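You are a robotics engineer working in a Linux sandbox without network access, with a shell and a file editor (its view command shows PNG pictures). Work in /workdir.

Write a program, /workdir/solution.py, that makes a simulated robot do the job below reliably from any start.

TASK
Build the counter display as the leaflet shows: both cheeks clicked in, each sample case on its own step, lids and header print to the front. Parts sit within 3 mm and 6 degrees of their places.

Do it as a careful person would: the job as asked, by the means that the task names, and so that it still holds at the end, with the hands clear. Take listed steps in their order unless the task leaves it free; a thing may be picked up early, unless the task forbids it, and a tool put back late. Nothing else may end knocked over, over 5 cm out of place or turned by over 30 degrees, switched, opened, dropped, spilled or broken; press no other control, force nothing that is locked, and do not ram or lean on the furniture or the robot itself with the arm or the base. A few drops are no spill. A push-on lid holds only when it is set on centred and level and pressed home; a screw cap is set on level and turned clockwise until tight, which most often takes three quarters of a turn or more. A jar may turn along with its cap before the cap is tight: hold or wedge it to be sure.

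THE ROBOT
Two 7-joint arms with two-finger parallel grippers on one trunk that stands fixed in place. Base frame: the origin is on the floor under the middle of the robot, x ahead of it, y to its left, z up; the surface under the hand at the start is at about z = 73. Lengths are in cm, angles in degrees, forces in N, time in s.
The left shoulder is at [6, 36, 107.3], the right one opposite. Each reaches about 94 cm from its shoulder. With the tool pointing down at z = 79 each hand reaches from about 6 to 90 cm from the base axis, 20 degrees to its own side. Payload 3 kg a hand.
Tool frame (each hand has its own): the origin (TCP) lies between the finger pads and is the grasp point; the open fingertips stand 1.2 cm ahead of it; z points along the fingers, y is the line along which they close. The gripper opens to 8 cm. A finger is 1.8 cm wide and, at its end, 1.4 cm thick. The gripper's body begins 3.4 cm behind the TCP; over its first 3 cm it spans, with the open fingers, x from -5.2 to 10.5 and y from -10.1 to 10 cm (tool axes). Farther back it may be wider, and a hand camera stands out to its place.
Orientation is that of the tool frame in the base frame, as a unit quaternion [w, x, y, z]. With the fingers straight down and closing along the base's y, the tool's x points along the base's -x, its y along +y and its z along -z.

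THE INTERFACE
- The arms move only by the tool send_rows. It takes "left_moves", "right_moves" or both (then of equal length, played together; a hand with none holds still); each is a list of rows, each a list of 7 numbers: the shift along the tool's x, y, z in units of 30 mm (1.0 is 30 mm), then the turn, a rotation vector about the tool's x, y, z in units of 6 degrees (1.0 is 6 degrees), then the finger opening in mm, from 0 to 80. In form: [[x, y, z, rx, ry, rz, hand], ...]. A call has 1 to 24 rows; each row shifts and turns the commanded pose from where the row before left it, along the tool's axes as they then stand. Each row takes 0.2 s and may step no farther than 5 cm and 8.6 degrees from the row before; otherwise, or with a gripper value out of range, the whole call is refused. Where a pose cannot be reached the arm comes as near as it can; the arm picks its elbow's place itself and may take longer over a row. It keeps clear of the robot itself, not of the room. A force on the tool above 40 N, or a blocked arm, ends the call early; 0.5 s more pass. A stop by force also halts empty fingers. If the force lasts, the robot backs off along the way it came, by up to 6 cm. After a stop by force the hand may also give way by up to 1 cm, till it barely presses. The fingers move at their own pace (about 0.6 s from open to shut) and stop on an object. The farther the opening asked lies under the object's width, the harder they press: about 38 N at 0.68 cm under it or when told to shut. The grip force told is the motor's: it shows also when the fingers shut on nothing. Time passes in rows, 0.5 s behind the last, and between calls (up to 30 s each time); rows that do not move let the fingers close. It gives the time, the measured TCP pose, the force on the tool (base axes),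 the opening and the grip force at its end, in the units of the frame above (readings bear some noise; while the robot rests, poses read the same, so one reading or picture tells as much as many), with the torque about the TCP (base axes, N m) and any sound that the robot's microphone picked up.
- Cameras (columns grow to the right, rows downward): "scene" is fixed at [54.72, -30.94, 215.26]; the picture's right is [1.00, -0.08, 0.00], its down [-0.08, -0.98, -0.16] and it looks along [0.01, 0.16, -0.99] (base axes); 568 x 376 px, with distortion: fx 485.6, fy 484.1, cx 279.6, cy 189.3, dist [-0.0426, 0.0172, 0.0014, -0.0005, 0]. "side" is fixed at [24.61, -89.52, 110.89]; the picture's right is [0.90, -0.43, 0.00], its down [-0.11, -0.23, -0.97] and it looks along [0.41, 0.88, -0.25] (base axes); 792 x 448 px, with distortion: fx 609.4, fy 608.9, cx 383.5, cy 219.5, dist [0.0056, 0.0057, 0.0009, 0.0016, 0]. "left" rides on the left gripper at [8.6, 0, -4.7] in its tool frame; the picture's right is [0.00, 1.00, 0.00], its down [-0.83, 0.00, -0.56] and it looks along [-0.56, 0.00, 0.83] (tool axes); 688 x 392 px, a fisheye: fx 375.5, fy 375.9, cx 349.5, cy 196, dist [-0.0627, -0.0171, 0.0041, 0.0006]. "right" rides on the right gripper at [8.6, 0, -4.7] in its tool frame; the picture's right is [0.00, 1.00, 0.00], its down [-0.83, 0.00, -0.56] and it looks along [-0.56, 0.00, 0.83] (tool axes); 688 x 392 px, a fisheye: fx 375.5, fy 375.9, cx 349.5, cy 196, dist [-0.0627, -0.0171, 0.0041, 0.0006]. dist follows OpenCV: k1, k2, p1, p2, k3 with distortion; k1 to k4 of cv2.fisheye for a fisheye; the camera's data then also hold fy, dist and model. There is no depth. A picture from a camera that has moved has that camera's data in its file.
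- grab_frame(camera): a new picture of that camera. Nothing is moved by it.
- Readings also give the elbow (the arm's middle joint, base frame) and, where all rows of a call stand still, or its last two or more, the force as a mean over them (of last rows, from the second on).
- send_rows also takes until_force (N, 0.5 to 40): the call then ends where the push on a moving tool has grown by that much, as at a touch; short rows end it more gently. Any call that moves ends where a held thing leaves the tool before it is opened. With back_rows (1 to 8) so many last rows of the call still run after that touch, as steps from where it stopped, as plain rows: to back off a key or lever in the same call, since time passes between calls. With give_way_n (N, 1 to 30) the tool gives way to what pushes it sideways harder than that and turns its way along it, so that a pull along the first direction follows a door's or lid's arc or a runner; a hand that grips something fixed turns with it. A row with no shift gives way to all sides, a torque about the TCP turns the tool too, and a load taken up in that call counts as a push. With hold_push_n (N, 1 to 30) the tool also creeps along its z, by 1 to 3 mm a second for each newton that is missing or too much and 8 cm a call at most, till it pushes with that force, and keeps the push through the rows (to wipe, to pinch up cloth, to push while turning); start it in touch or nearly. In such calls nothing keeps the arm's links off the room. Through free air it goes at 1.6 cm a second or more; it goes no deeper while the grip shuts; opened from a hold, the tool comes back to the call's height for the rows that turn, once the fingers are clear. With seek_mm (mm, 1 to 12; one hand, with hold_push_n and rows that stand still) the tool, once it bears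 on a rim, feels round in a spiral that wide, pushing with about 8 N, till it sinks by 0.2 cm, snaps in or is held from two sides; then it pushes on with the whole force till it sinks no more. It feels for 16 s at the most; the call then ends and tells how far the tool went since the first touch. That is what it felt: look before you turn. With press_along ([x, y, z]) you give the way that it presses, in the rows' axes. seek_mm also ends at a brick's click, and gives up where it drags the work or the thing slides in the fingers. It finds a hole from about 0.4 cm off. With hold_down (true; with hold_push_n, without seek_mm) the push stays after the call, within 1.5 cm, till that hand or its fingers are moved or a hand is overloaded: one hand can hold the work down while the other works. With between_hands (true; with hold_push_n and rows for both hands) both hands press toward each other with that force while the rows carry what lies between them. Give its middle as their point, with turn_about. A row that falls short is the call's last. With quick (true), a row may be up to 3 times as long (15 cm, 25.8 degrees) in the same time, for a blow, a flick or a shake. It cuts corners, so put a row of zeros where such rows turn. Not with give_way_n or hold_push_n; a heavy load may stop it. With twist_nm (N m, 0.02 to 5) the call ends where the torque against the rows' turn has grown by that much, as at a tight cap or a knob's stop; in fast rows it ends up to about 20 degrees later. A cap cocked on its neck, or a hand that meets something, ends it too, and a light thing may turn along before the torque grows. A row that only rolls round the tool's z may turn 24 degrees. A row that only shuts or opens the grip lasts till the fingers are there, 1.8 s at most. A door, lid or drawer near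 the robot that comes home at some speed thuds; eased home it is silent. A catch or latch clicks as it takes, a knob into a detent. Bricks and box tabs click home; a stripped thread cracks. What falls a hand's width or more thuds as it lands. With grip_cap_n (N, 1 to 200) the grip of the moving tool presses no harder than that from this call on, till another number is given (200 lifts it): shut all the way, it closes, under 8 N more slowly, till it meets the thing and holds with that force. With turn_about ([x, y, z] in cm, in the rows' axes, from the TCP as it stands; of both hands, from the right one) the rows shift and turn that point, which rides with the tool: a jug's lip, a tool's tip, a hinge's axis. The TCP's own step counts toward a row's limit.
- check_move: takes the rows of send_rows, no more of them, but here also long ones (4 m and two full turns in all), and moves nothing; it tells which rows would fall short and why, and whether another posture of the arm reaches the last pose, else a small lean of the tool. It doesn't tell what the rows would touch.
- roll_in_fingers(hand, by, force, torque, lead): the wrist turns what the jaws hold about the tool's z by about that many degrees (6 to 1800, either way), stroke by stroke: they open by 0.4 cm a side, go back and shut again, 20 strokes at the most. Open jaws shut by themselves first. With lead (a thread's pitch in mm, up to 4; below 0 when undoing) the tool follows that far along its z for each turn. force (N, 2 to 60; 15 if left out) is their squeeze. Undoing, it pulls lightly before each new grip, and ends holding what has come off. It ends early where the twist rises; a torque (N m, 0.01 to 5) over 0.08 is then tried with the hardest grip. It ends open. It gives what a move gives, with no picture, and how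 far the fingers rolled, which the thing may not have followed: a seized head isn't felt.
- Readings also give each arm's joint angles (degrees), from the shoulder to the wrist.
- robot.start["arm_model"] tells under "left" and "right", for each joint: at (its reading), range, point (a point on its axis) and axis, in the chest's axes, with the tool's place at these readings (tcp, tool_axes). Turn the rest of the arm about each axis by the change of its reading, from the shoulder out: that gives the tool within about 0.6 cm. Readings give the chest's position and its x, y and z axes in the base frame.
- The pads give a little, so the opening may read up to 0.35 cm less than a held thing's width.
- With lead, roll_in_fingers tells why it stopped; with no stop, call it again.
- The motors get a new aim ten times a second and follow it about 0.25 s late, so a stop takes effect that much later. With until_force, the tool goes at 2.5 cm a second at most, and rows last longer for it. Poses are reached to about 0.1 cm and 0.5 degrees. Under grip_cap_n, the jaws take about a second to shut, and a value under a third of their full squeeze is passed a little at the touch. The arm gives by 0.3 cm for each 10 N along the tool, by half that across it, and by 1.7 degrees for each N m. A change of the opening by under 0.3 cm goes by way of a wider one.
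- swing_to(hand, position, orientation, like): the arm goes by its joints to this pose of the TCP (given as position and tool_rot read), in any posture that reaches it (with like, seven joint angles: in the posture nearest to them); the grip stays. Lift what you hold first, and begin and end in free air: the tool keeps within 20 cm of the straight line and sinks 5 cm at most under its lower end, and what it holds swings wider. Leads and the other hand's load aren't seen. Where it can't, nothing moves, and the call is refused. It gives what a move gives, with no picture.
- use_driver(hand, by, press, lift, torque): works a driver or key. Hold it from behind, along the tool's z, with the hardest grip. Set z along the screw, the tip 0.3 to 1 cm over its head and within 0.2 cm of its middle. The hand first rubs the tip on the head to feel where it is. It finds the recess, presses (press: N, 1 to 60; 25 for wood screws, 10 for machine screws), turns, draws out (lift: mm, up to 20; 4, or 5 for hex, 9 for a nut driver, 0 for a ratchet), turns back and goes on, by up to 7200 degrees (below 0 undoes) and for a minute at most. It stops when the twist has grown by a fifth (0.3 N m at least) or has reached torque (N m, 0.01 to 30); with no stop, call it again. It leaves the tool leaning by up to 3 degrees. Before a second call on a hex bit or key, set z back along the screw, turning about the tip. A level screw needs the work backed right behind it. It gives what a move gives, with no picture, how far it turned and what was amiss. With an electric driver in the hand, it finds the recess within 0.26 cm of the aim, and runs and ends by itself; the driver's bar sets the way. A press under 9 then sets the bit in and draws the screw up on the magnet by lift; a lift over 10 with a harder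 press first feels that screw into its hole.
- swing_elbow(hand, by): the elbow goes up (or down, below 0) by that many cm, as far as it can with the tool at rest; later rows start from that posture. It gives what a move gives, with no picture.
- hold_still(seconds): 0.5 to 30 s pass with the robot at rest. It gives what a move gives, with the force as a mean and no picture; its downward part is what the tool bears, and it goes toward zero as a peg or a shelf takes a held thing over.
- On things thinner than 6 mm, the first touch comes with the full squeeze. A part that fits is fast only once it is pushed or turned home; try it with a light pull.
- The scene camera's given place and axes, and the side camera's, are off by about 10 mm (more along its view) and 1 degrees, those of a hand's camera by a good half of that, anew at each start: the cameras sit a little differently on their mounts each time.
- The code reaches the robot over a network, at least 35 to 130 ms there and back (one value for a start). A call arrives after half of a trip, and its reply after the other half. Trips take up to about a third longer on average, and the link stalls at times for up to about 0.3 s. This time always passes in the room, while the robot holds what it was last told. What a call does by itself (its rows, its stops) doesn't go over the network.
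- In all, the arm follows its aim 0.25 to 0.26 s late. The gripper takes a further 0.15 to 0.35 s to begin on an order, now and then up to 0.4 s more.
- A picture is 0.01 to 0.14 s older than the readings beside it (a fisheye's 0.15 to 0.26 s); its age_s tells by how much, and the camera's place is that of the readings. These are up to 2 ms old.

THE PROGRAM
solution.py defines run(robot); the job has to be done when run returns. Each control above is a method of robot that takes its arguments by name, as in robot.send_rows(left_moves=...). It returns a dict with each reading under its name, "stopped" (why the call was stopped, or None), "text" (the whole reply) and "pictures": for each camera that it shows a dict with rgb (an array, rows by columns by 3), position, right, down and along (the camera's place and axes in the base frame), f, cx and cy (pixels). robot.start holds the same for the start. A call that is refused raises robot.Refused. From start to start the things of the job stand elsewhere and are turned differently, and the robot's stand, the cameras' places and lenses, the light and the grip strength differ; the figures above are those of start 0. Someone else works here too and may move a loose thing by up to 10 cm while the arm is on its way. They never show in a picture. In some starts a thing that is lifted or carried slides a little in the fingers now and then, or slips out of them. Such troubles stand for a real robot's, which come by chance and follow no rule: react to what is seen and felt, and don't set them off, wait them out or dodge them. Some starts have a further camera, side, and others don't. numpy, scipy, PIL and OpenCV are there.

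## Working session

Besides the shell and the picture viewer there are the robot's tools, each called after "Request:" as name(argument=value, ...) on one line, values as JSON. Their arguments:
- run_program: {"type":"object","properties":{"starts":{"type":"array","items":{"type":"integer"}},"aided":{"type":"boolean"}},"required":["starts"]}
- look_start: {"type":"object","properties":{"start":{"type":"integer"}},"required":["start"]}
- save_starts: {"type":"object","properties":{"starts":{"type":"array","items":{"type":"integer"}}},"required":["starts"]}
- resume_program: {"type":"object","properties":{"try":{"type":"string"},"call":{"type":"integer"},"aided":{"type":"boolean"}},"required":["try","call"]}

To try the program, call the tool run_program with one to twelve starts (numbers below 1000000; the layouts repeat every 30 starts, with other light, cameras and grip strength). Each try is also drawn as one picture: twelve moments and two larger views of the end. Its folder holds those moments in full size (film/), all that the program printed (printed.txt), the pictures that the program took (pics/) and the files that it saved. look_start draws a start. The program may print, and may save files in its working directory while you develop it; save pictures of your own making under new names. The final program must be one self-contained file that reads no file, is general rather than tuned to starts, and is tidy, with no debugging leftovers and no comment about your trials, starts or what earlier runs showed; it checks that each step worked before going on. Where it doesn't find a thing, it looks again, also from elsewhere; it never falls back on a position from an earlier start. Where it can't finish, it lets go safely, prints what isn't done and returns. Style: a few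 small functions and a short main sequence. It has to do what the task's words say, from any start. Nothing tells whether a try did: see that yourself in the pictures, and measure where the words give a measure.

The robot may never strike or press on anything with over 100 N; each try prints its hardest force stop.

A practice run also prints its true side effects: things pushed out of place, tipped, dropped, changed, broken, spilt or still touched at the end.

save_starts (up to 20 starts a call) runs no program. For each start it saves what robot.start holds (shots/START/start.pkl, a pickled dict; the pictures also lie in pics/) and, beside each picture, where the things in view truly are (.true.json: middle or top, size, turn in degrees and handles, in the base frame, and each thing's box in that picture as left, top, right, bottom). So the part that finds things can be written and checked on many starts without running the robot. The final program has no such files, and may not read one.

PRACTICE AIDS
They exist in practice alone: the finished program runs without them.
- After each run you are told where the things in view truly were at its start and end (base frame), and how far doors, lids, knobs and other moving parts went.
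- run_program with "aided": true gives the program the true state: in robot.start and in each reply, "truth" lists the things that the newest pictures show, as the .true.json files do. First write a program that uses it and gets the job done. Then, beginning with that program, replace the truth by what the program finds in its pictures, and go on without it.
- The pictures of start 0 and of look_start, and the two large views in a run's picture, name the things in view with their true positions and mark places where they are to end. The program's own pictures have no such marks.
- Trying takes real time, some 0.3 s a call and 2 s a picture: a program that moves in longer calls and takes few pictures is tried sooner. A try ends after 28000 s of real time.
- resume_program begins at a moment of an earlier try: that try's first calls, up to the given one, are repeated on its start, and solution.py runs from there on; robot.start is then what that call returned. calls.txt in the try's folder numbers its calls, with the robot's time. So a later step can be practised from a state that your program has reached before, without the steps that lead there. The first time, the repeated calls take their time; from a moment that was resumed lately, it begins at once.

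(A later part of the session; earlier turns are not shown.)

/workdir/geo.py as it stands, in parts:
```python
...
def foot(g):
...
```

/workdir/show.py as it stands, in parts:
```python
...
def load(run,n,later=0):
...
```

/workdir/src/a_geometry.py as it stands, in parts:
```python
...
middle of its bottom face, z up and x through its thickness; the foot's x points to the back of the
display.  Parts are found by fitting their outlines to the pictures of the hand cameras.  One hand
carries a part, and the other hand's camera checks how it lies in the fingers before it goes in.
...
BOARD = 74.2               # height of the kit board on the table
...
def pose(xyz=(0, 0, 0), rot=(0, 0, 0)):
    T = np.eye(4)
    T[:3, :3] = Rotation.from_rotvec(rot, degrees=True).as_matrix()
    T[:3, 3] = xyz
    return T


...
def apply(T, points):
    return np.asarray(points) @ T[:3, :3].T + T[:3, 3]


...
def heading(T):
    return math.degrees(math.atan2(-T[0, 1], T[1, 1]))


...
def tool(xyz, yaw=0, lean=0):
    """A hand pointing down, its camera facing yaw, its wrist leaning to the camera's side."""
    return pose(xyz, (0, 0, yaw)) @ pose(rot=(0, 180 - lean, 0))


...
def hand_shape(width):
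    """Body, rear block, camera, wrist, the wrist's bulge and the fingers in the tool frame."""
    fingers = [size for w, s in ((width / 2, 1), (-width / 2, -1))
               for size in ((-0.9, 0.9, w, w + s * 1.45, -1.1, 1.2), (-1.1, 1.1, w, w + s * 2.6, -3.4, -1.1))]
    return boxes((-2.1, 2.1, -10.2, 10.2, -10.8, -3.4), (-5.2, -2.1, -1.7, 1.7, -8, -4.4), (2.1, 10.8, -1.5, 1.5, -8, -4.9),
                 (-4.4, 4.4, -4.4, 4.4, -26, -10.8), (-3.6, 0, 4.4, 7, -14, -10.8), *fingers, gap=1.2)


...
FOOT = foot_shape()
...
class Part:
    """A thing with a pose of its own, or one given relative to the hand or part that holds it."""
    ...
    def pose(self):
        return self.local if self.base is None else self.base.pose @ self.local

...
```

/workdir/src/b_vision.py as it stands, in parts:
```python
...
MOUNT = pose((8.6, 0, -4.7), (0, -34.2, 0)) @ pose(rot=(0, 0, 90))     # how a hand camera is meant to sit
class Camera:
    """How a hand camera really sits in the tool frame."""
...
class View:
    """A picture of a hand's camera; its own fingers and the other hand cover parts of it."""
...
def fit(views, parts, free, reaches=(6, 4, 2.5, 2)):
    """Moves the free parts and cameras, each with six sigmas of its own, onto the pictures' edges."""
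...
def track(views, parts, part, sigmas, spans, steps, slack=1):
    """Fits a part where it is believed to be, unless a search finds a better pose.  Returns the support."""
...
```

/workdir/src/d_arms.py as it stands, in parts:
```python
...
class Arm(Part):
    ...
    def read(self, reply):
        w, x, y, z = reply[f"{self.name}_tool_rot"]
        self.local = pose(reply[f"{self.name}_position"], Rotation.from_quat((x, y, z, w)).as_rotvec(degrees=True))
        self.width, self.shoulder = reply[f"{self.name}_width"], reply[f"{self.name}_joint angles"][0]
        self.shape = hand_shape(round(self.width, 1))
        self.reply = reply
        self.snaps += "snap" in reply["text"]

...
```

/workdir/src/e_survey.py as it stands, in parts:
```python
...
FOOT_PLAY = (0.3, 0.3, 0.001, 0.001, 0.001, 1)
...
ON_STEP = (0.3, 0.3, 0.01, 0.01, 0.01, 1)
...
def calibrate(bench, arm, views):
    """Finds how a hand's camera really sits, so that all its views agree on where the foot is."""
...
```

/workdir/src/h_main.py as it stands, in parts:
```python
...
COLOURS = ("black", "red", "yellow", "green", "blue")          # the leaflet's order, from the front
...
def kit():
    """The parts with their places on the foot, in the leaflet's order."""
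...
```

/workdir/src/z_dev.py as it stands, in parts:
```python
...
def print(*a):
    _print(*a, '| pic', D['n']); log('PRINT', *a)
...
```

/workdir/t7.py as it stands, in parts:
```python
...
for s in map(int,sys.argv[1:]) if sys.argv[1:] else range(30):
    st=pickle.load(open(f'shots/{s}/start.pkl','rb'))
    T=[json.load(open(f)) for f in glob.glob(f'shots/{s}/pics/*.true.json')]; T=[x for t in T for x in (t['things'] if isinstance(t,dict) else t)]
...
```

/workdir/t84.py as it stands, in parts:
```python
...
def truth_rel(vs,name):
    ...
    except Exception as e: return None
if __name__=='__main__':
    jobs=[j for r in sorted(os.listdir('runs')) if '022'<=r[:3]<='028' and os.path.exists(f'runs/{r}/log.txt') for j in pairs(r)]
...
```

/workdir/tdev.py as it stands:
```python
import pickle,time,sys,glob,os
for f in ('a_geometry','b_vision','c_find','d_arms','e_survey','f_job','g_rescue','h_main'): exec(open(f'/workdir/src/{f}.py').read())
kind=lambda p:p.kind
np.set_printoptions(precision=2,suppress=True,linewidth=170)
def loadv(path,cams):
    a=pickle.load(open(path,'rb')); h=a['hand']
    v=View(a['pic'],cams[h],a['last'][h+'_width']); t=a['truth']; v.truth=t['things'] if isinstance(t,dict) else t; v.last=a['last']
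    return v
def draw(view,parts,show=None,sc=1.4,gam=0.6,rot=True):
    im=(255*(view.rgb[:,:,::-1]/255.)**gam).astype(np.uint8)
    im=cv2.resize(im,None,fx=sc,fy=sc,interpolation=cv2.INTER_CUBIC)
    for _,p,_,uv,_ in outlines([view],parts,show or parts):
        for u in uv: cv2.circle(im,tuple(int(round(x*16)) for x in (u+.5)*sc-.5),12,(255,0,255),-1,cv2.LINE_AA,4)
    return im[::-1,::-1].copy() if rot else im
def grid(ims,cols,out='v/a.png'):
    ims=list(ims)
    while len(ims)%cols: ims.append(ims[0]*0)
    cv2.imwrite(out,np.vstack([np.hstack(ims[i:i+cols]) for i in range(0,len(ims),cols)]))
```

```bash
cd /workdir; cat > t85.py <<'E'
from t84 import *
R=pickle.load(open('ins.pkl','rb'))
last={}
for r in R: last[r[0][:2]]=r
class V: pass
import functools
@functools.lru_cache(None)
def tr(run):
    out={}
    for f in sorted(glob.glob(f'runs/{run}/p[0-9]*.pkl')):
        v=V(); v.truth=pickle.load(open(f,'rb'))['truth']; out[int(f[-7:-4])]=v
    return out
for c in COLOURS:
    rows=[]
    for (run,name),r in last.items():
        if not name.startswith(c): continue
        ts=[(n,truth_rel([v],name)) for n,v in tr(run).items() if n>=r[0][3]]; ts=[(n,t) for n,t in ts if t]
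        if not ts: continue
        n,t=ts[-1]
        e=t[0]-(4*COLOURS.index(c)-8,0)
        if norm(e)<1: rows.append(np.r_[r[1]+r[2],r[2],e,e-r[2]])
        if c=='black': print(run,r[0][2:],n,'est',r[1]+r[2],'true',r[2],'end',e,r[4],t[1],round(r[3],2))
    rows=np.array(rows); print(c,len(rows),rows.mean(0),rows.std(0))
E
python t85.py
```

```text
022_start32 (58, 59) 91 est [-0.02  0.15] true [-0.14  0.16] end [-0.14  0.16] -1.0 -1.0 0.71
022_start33 (58, 59) 87 est [0.01 0.13] true [0.  0.2] end [0.  0.2] 0.0 0.0 0.47
022_start37 (60, 61) 87 est [-0.03  0.08] true [-0.    0.06] end [-0.    0.06] -1.0 -1.0 0.8
022_start42 (65, 66) 92 est [0.06 0.03] true [0.1 0.1] end [-0.1  0. ] 0.0 0.0 0.75
022_start44 (62, 63) 91 est [-0.01  0.18] true [-0.03  0.2 ] end [0.  0.2] 0.0 0.0 0.73
022_start45 (64, 65) 93 est [0.08 0.03] true [0.1  0.06] end [ 0.1  -0.04] -1.0 -1.0 0.74
022_start48 (64, 65) 99 est [-0.07  0.13] true [-0.1  0.1] end [-0.1  0.1] 0.0 0.0 0.78
022_start49 (68, 69) 95 est [ 0.04 -0.01] true [-0.   -0.04] end [-0.   -0.04] -1.0 -1.0 0.73
022_start50 (64, 65) 106 est [-0.01  0.05] true [0.  0.1] end [0.  0.1] 0.0 0.0 0.9
022_start53 (62, 63) 100 est [-0.03 -0.04] true [-0.1  -0.14] end [-0.07 -0.14] -1.0 -1.0 0.74
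022_start56 (77, 78) 104 est [0.1  0.07] true [0.1  0.04] end [0.1  0.04] 1.0 1.0 0.78
022_start57 (65, 66) 92 est [ 0.08 -0.01] true [ 0.1  -0.04] end [ 0.07 -0.04] -1.0 -1.0 0.85
023_start66 (58, 59) 91 est [0.07 0.02] true [ 0.1 -0.1] end [ 0.1 -0.1] 0.0 0.0 0.76
023_start67 (62, 63) 89 est [-0.01  0.04] true [ 0.1  -0.04] end [ 0.1  -0.04] -1.0 -1.0 0.5
023_start69 (60, 61) 91 est [0.07 0.09] true [0.07 0.2 ] end [0.07 0.2 ] 0.0 0.0 0.81
023_start72 (64, 65) 95 est [-0.09  0.16] true [0.  0.1] end [0.  0.1] 0.0 0.0 0.75
023_start74 (64, 65) 157 est [0.06 0.24] true [0.06 0.26] end [0.06 0.26] -1.0 -1.0 0.71
023_start77 (60, 61) 89 est [-0.02 -0.02] true [ 0. -0.] end [ 0. -0.] 0.0 0.0 0.61
023_start80 (60, 61) 91 est [-0.02  0.14] true [0.03 0.2 ] end [0.03 0.2 ] 0.0 0.0 0.64
023_start81 (58, 59) 85 est [-0.04 -0.13] true [0. 0.] end [0. 0.] 0.0 0.0 0.67
023_start84 (58, 59) 93 est [ 0.23 -0.03] true [ 0.07 -0.  ] end [ 0.07 -0.  ] 0.0 0.0 0.62
023_start86 (58, 59) 89 est [ 0.06 -0.02] true [ 0.03 -0.04] end [ 0.03 -0.04] -1.0 -1.0 0.81
023_start87 (58, 59) 89 est [0.04 0.06] true [0. 0.] end [0. 0.] 0.0 0.0 0.79
024_start104 (66, 67) 97 est [-0.03 -0.01] true [-0.07  0.  ] end [-0.07  0.1 ] 0.0 0.0 0.7
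024_start119 (62, 63) 91 est [ 0.   -0.07] true [ 0.03 -0.1 ] end [ 0.03 -0.1 ] 0.0 0.0 0.75
025_start100 (60, 61) 79 est [-0.01 -0.07] true [ 0.  -0.1] end [ 0.  -0.1] 0.0 0.0 0.78
025_start103 (64, 65) 91 est [ 0.05 -0.13] true [ 0.  -0.1] end [ 0.  -0.1] 0.0 0.0 0.81
025_start105 (64, 65) 93 est [-0.05 -0.11] true [ 0.  -0.1] end [ 0.  -0.1] 0.0 0.0 0.74
025_start108 (64, 65) 91 est [-0.   -0.04] true [0.   0.14] end [0.   0.14] 1.0 1.0 0.82
025_start110 (60, 61) 89 est [-0.08 -0.01] true [-0.1  0. ] end [-0.1  0. ] 0.0 0.0 0.87
025_start113 (60, 61) 89 est [-0.09  0.07] true [0.03 0.1 ] end [0.03 0.1 ] 0.0 0.0 0.68
025_start114 (60, 61) 91 est [-0.08 -0.03] true [-0.1 -0. ] end [-0.1 -0. ] 0.0 0.0 0.8
025_start115 (75, 76) 106 est [ 0.01 -0.09] true [ 0.07 -0.1 ] end [ 0.07 -0.1 ] 0.0 0.0 0.7
025_start116 (80, 81) 111 est [ 0.12 -0.01] true [0.1 0.1] end [0.1 0.1] 0.0 0.0 0.78
025_start117 (68, 69) 97 est [-0.05 -0.09] true [-0.1 -0.1] end [ 0.  -0.1] 0.0 0.0 0.72
025_start97 (68, 69) 101 est [ 0.06 -0.02] true [-0.03  0.  ] end [-0.03  0.  ] 0.0 0.0 0.67
026_start121 (194, 195) 309 est [-0.03 -0.1 ] true [-0.13 -0.  ] end [-0.13 -0.  ] 0.0 0.0 0.58
026_start122 (125, 126) 244 est [-0.04 -0.12] true [ 0.03 -0.26] end [ 0.03 -0.26] 1.0 1.0 0.58
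026_start123 (133, 134) 200 est [-0.02 -0.06] true [-0.03  0.  ] end [-0.03  0.  ] 0.0 0.0 0.82
026_start125 (104, 105) 133 est [0.06 0.07] true [0.1  0.06] end [0.1  0.06] -1.0 -1.0 0.76
028_start131 (41, 42) 140 est [-0.    0.03] true [-0.  0.] end [-0.  0.] 0.0 0.0 0.8
black 41 [ 0.01  0.01  0.01  0.02  0.01  0.02 -0.   -0.  ] [0.06 0.09 0.07 0.11 0.06 0.11 0.04 0.03]
red 42 [-0.02 -0.01 -0.02 -0.01 -0.04 -0.   -0.02  0.01] [0.07 0.1  0.09 0.11 0.15 0.11 0.12 0.03]
yellow 38 [-0.   -0.02  0.   -0.01  0.   -0.01  0.   -0.  ] [0.05 0.12 0.07 0.12 0.07 0.13 0.02 0.02]
green 40 [-0.01 -0.01 -0.03 -0.01 -0.04 -0.01 -0.    0.01] [0.07 0.07 0.1  0.11 0.1  0.11 0.01 0.03]
blue 39 [ 0.01  0.01 -0.02 -0.   -0.02 -0.   -0.    0.  ] [0.07 0.1  0.09 0.13 0.09 0.12 0.02 0.03]
```

```bash
cd /workdir; ls runs/032_start1116/pics | grep png | tr '\n' ' '; cat runs/032_start1116/pics/$(ls runs/032_start1116/pics | grep right.json | tail -3 | head -1); echo; cat runs/032_start1116/pics/000_right.json; grep -n "def look" -B1 -A22 src/d_arms.py src/e_survey.py | cut -d- -f3- | head -60; grep -n "def survey_foot" -A32 src/e_survey.py
```

```text
000_left.png 000_right.png 000_scene.png 000_side.png 004_left.png 006_right.png 011_left.png 015_left.png 019_left.png 022_left.png 026_left.png 031_right.png 035_right.png 039_right.png 042_right.png 046_right.png 052_left.png 055_left.png 059_left.png 063_right.png 067_right.png 070_right.png 074_left.png 085_right.png 087_left.png 103_right.png 105_left.png 110_right.png 121_left.png 123_right.png 139_left.png 141_right.png 147_left.png 160_left.png 164_left.png 179_left.png 191_left.png 202_right.png 204_left.png 217_right.png 219_left.png 225_left.png 237_right.png 239_left.png 252_right.png 254_left.png 259_left.png 270_right.png 272_left.png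 285_right.png 287_left.png 293_left.png 303_right.png 305_left.png 318_right.png 320_left.png 325_left.png 335_right.png 337_left.png 350_right.png 352_left.png 355_right.png 359_right.png 371_right.png 383_right.png 386_right.png 390_right.png 394_right.png 405_right.png 419_right.png 422_right.png 426_right.png 429_right.png 441_right.png 454_right.png 458_right.png 472_left.png 475_left.png 489_left.png 492_left.png 495_right.png 498_right.png 511_right.png 522_right.png 526_right.png 529_right.png 533_right.png 544_right.png 555_left.png 557_right.png 568_right.png 572_right.png 588_left.png 591_left.png 594_left.png 597_left.png 608_right.png 610_left.png 622_right.png 624_left.png {"position": [65.42, -4.1, 103.66], "right": [0.0004, 1.0, -0.0017], "down": [0.714, 0.001, 0.7001], "along": [0.7001, -0.0015, -0.714], "f": 375.5, "cx": 349.5, "cy": 196.0, "fy": 375.9, "dist": [-0.0627, -0.0171, 0.0041, 0.0006], "model": "fisheye", "age_s": 0.168}
{"position": [39.42, -24.21, 111.43], "right": [-0.0016, 1.0, 0.0001], "down": [0.8271, 0.0012, 0.562], "along": [0.562, 0.0009, -0.8271], "f": 375.5, "cx": 349.5, "cy": 196.0, "fy": 375.9, "dist": [-0.0627, -0.0171, 0.0041, 0.0006], "model": "fisheye", "age_s": 0.179}
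src/d_arms.py:171:    def look(self, arm, frame, target, distance, yaw, lean, shy=False):
        """A picture of a point; the point and the yaw are given in a frame.  A shy hand keeps off the other."""
        arm.opening, misses = 8.0, 0
        for T in self.camera_poses(arm, apply(frame, target), distance, heading(frame) + yaw, lean):
            if misses < 5 and not (shy and clearance(arm.shape, T, [arm.other]) < 4.9 + 1.5 * misses):
                try:
                    self.travel(arm, T)
                    return arm.picture()
                except OutOfReach:
                    misses += 1
        raise OutOfReach(f"the {arm.name} hand finds no place to look from")
59:def survey_foot(bench, cheeks, aside):
60-    """Finds the foot and the cheeks beside it, and calibrates both cameras."""
61-    foot, views = bench.foot, []
62-    foot.local, bench.parts = pose((62, 0, BOARD)), [foot]
63-    for side, arm in bench.arms.items():
64-        arm.go(tool((48 + aside / 4, side * 22, 114), 0, -8))
65-    overview = [arm.picture() for arm in bench.arms.values()]
66-    search(overview, [], foot, (20, 20, 0, 0, 0, 24), (1, 1, 1, 1, 1, 4), 5)
67-    for cheek, side in zip(cheeks, bench.arms):
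68-        cheek.put(foot.pose @ pose((0, side * 16, 0), (0, 0, 90)))
69-        search(overview, [foot], cheek, (5, 8, 0, 0, 0, 8), (0.5, 1, 1, 1, 1, 4), 5)
70-    bench.parts, bench.board = [foot] + cheeks, foot.pose
71-    for arm, first in zip(bench.arms.values(), overview):
72-        bench.park(arm.other)
73-        own = tour(bench, arm, FOOT_LOOKS, aside / 2)
74-        calibrate(bench, arm, own + [first])
75-        views += own
76-    bench.park(bench.arms[-1])
77-    for cheek in cheeks:
78-        search(views, [foot], cheek, (1.2, 6, 0, 0, 0, 3), (0.15, 0.3, 1, 1, 1, 1), 3)
79-        fit(views, bench.parts, {cheek: STANDING}, (2.5, 2, 2))
80-    free = {foot: FOOT_PLAY, **{cheek: STANDING for cheek in cheeks}, **{arm.camera: MOUNT_PLAY for arm in bench.arms.values()}}
81-    fit(views + overview, bench.parts, free, (2.5, 2, 2))
82-    check_found(views, bench.parts, cheeks)
83-    bench.board = foot.pose
84-    return overview
85-
86-
87-def check_found(views, parts, sought, least=0.5):
88-    for part in sought:
89-        if support(views, parts, part) < least or not possible(views, parts, part):
90-            raise Trouble(f"the {part.name} was not found")
91-
```

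Request:
save_starts(starts=[1088,1090,1103,1111,1116])

```text
shots/1088: start.pkl, pics/000_scene.true.json, pics/000_right.true.json, pics/000_left.true.json, pics/000_side.true.json
shots/1090: start.pkl, pics/000_scene.true.json, pics/000_right.true.json, pics/000_left.true.json, pics/000_side.true.json
shots/1103: start.pkl, pics/000_scene.true.json, pics/000_right.true.json, pics/000_left.true.json, pics/000_side.true.json
shots/1111: start.pkl, pics/000_scene.true.json, pics/000_right.true.json, pics/000_left.true.json, pics/000_side.true.json
shots/1116: start.pkl, pics/000_scene.true.json, pics/000_right.true.json, pics/000_left.true.json, pics/000_side.true.json
```

```bash
cd /workdir; sed -n 14,58p src/e_survey.py; python - <<'E'
import cv2,numpy as np
ims=[]
for n in (383,386,390,394,422,426):
    im=cv2.imread(f'runs/032_start1116/pics/{n}_right.png')[::-1,::-1]; im=(255*(im/255.)**0.6).astype(np.uint8).copy(); cv2.putText(im,str(n),(5,15),0,.5,(0,255,255)); ims.append(im)
cv2.imwrite('v/a.png',np.vstack([np.hstack(ims[i:i+2]) for i in (0,2,4)]))
E
```

```text
ON_STEP = (0.3, 0.3, 0.01, 0.01, 0.01, 1)
# Looks of the left hand, mirrored for the right one: point on the board, distance, yaw, lean.
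FOOT_LOOKS = (((-3, 0, 4), 30, 30, 10), ((-3, 0, 4), 27, 0, -15), ((0, 0, 4), 30, -50, 28),
              ((-2, 0, 4), 27, -90, 0), ((-4, 6, 4), 28, -90, -20))
SIDE_LOOKS = (((-4, 28, 4), 30, -10, -10), ((-12, 28, 4), 27, -90, -20), ((4, 28, 4), 27, -90, -20))
INNER_LOOKS = (((-4, 16, 4), 30, 0, -10), ((-2, 14, 4), 30, -90, 10))
LETTERED = 1.5                                     # least print contrast of a lettered face


def tour(bench, arm, looks, aside):
    return [bench.look(arm, bench.board, (x, arm.side * y, z), distance + abs(aside) / 5, arm.side * (yaw + aside), lean)
            for (x, y, z), distance, yaw, lean in looks]


def keep_looking(survey, *arguments):
    """Runs a survey, and again from other places while it does not find its things."""
    for aside in (0, 20):
        try:
            return survey(*arguments, aside)
        except Trouble as trouble:
            print(trouble)
    return survey(*arguments, -20)


def calibrate(bench, arm, views):
    """Finds how a hand's camera really sits, so that all its views agree on where the foot is."""
    foot, corners, sightings = bench.foot, np.array([(-10, 7, 2), (-10, -7, 2), (9, 7, 10), (9, -7, 10)]), []
    for view in views:
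        ghost = Part("foot", FOOT, foot.pose)
        search([view], bench.parts[1:], ghost, (2.4, 2.4, 2.4, 0, 0, 0), (0.3, 0.3, 0.6, 1, 1, 1), 3)
        fit([view], [ghost] + bench.parts[1:], {ghost: (0.7, 0.7, 0.7, 1.5, 1.5, 2)}, (7, 5, 3, 2))
        sightings.append((view.tool @ MOUNT, apply(inv(view.pose) @ ghost.pose, corners), support([view], [ghost], ghost) ** 2))

    def misses(x):
        mount, placed = pose(x[:3], x[3:6]), apply(foot.pose @ pose((*x[6:8], 0), (0, 0, x[8])), corners)
        return np.concatenate([weight * (apply(T @ mount, seen) - placed).ravel() / 0.15 for T, seen, weight in sightings]
                              + [x / (*MOUNT_PLAY, 2, 2, 3)])

    x = least_squares(misses, np.zeros(9), loss="soft_l1").x
    arm.camera.local, foot.local = MOUNT @ pose(x[:3], x[3:6]), foot.pose @ pose((*x[6:8], 0), (0, 0, x[8]))
    fit(views, bench.parts, {arm.camera: MOUNT_PLAY, foot: FOOT_PLAY}, (5, 3, 2, 2))
    if support(views, bench.parts, foot) < 0.7:
        raise Trouble("the foot was not found")
```

View /workdir/v/a.png

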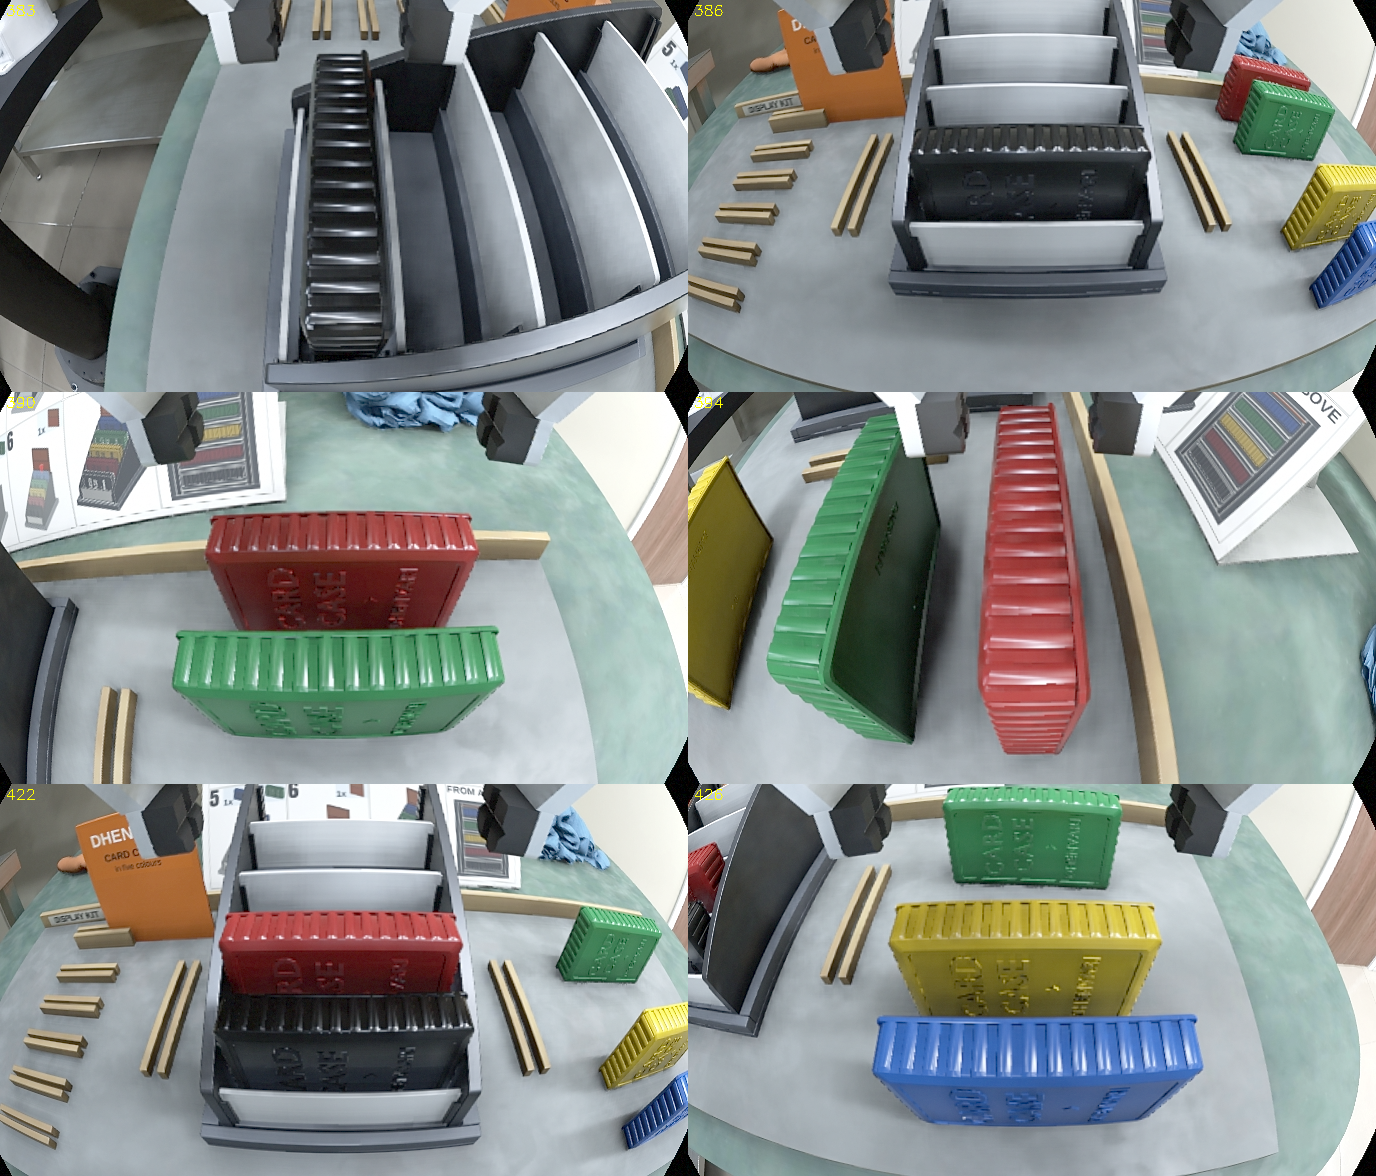

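```bash
cd /workdir; cat > t86.py <<'E'
from tdev import *
import json
from scipy.spatial.transform import Rotation as Rot
def campose(j):
    T=np.eye(4); R=np.array([j['right'],j['down'],j['along']]).T; u,_,v=np.linalg.svd(R); T[:3,:3]=u@v; T[:3,3]=j['position']; return T
class H: pass
def setup(s,run='032'):
    st=pickle.load(open(f'shots/{s}/start.pkl','rb')); off={}; cams={}
    for h in ('left','right'):
        T=np.eye(4); q=st[h+'_tool_rot']; T[:3,:3]=Rot.from_quat(q[1:]+q[:1]).as_matrix(); T[:3,3]=st[h+'_position']
        off[h]=inv(T)@campose(st['pictures'][h]); cams[h]=Camera()
    V={}
    for f in sorted(glob.glob(f'runs/{run}_start{s}/pics/*t.json')):
        n,h=os.path.basename(f)[:-5].split('_'); j=json.load(open(f)); j['rgb']=cv2.imread(f[:-4]+'png')[:,:,::-1]
        a=H(); a.camera=cams[h]; a.pose=campose(j)@inv(off[h]); a.width=8.0; o=Part('o',hand_shape(8),pose((0,0,500)))
        v=View(j,a,o); v.h=h; v.n=int(n); V[int(n)]=v
    return V,cams
C0={1116:(72.55,-4.0),1111:(62.7,0.6),1090:(62.7,-4.5),1088:(62.55,-9.4),1103:(72.55,-9.4)}
if __name__=='__main__':
  ims=[]
  for s in C0:
    V,cams=setup(s); foot=Part('foot',FOOT,pose((*C0[s],BOARD)))
    b=H(); b.foot=foot; b.parts=[foot]
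    ns=sorted(V)
    for h in cams:
        vs=[V[n] for n in ns[1:13] if V[n].h==h]; a=H(); a.camera=cams[h]
        try: calibrate(b,a,vs)
        except Trouble: pass
    ch,lips,cases,hd=kit(); P=[foot]+ch+lips
    for p in ch+lips+cases: p.base=foot; p.local=p.place
    # front looks at the cases
    for k,c in enumerate(cases):
        fr=[v for v in V.values() if v.n>300 and abs(heading(v.tool)-heading(foot.pose))<30 and norm(apply(inv(v.tool@MOUNT),apply(c.pose,(-1.2,0,5.2)))-(0,0,20))<1.5]
        if not fr: print(s,c.name,'none'); P.append(c); continue
        v=fr[-1]; v0=V[ns[ns.index(v.n)-1]]; P.append(c); out=[]
        for vs in ([v0,v],[v]):
            c.local=c.place
            track(vs,P,foot,FOOT_PLAY,(1.5,1.5,0,0,0,4),(0.15,0.15,1,1,1,1),3); sup=track(vs,P,c,ON_STEP,(0.6,0.5,0,0,0,4),(0.1,0.1,1,1,1,1))
            out+=[(c.local-c.place)[:2,3],'foot',foot.pose[:2,3],round(heading(foot.pose),2),round(sup,2),'|']
        fit([v],P,{foot:(.3,.3,.3,1,1,1),**{q:ON_STEP for q in cases[:k+1]}},(3,2,2))
        print(s,c.name[:5],[x.n for x in fr],*out,np.array([(q.local-q.place)[1,3] for q in cases[:k+1]]))
        if k==0: ims.append(draw(v,P,sc=3)[250:900,560:1500])
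  grid(ims[:4],2)
E
python t86.py
```

```text
1116 black [386] [ 0.05 -0.05] foot [72.6  -4.11] -0.19 0.77 | [ 0.02 -0.05] foot [72.57 -4.07] 0.0 0.72 | [-0.01]
1116 red c [422] [0.05 0.06] foot [72.61 -4.08] -0.08 0.77 | [-0.03  0.06] foot [72.59 -4.08] 0.04 0.65 | [-0.03  0.07]
1116 yello [458, 475, 492] [-0.    0.07] foot [72.59 -4.09] -0.29 0.63 | [-0.06  0.02] foot [72.51 -4.06] -0.17 0.69 | [-0.07  0.13  0.04]
1116 green [526] [-0.06  0.04] foot [72.55 -4.07] -0.12 0.61 | [-0.21  0.09] foot [72.54 -4.04] 0.01 0.62 | [-0.07  0.08  0.03  0.1 ]
1116 blue  [572, 591] [-0.07  0.03] foot [72.53 -4.08] -0.03 0.75 | [-0.12  0.03] foot [72.54 -4.07] -0.18 0.78 | [-0.07  0.07  0.01  0.06  0.01]
1111 black [394] [ 0.02 -0.12] foot [62.72  0.73] 0.31 0.78 | [-0.05 -0.14] foot [62.76  0.72] 0.08 0.7 | [-0.19]
1111 red c [427] [-0.04 -0.11] foot [62.72  0.69] 0.13 0.75 | [-0.16 -0.11] foot [62.76  0.69] -0.1 0.7 | [-0.12 -0.09]
1111 yello [460] [-0.01 -0.05] foot [62.67  0.72] 0.21 0.84 | [-0.19 -0.05] foot [62.8   0.72] 0.27 0.79 | [-0.18 -0.14 -0.07]
1111 green [494] [-0.01  0.1 ] foot [62.73  0.68] 0.14 0.69 | [-0.02  0.03] foot [62.73  0.7 ] 0.08 0.68 | [-0.18 -0.13 -0.07  0.05]
1111 blue  [526] [ 0. -0.] foot [62.67  0.69] 0.09 0.73 | [-0.05  0.01] foot [62.61  0.72] 0.12 0.77 | [-0.18 -0.13 -0.08  0.09  0.  ]
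1090 black [386] [ 0.01 -0.09] foot [62.7  -4.56] -0.06 0.7 | [-0.08 -0.16] foot [62.8  -4.53] -0.26 0.66 | [-0.17]
1090 red c [421] [ 0.04 -0.01] foot [62.75 -4.55] -0.34 0.75 | [-0.09 -0.02] foot [62.77 -4.55] -0.4 0.67 | [-0.14 -0.04]
1090 yello [454] [ 0.01 -0.1 ] foot [62.72 -4.52] -0.29 0.8 | [-0.08 -0.1 ] foot [62.76 -4.5 ] -0.21 0.75 | [-0.09 -0.05 -0.11]
1090 green [487] [-0.12  0.01] foot [62.71 -4.53] -0.11 0.71 | [-0.18 -0.01] foot [62.71 -4.5 ] -0.26 0.69 | [-0.02  0.04 -0.08 -0.01]
1090 blue  [519, 535] [-0.07  0.09] foot [62.66 -4.52] -0.11 0.89 | [-0.12  0.11] foot [62.67 -4.55] 0.05 0.8 | [-0.02  0.06 -0.11 -0.06  0.1 ]
1088 black [386, 404] [-0.03 -0.11] foot [62.57 -9.44] 0.18 0.83 | [-0.07 -0.06] foot [62.57 -9.44] 0.22 0.73 | [-0.04]
1088 red c [437] [0.07 0.12] foot [62.57 -9.31] 0.4 0.7 | [-0.01  0.12] foot [62.51 -9.35] 0.33 0.66 | [-0.07  0.1 ]
1088 yello [468, 484] [ 0.12 -0.08] foot [62.58 -9.33] 0.39 0.63 | [ 0.03 -0.04] foot [62.54 -9.35] 0.34 0.76 | [-0.08  0.16 -0.04]
1088 green [516] [ 0.01 -0.05] foot [62.61 -9.34] 0.22 0.63 | [-0.14  0.02] foot [62.55 -9.36] 0.38 0.66 | [-0.07  0.18 -0.06  0.02]
1088 blue  [549, 567] [0.03 0.01] foot [62.63 -9.29] 0.27 0.69 | [-0.06 -0.01] foot [62.61 -9.33] 0.39 0.68 | [-0.07  0.23 -0.02 -0.01 -0.01]
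1103 black [397, 414] [-0.01 -0.09] foot [72.58 -9.31] -0.15 0.66 | [-0.05 -0.14] foot [72.6  -9.35] -0.55 0.67 | [-0.15]
1103 red c [447] [ 0.01 -0.04] foot [72.54 -9.33] -0.32 0.72 | [-0.13 -0.06] foot [72.55 -9.33] -0.68 0.66 | [-0.15 -0.07]
1103 yello [481] [ 0.   -0.05] foot [72.59 -9.3 ] -0.45 0.81 | [-0.06 -0.03] foot [72.59 -9.31] -0.5 0.76 | [-0.21 -0.15 -0.04]
1103 green [513, 533] [ 0.08 -0.09] foot [72.59 -9.32] -0.4 0.66 | [-0.05 -0.07] foot [72.58 -9.32] -0.53 0.62 | [-0.21 -0.17 -0.03 -0.12]
1103 blue  [565] [ 0.06 -0.09] foot [72.56 -9.31] -0.36 0.81 | [ 0.04 -0.08] foot [72.57 -9.28] -0.61 0.74 | [-0.21 -0.17 -0.04 -0.13 -0.1 ]
```

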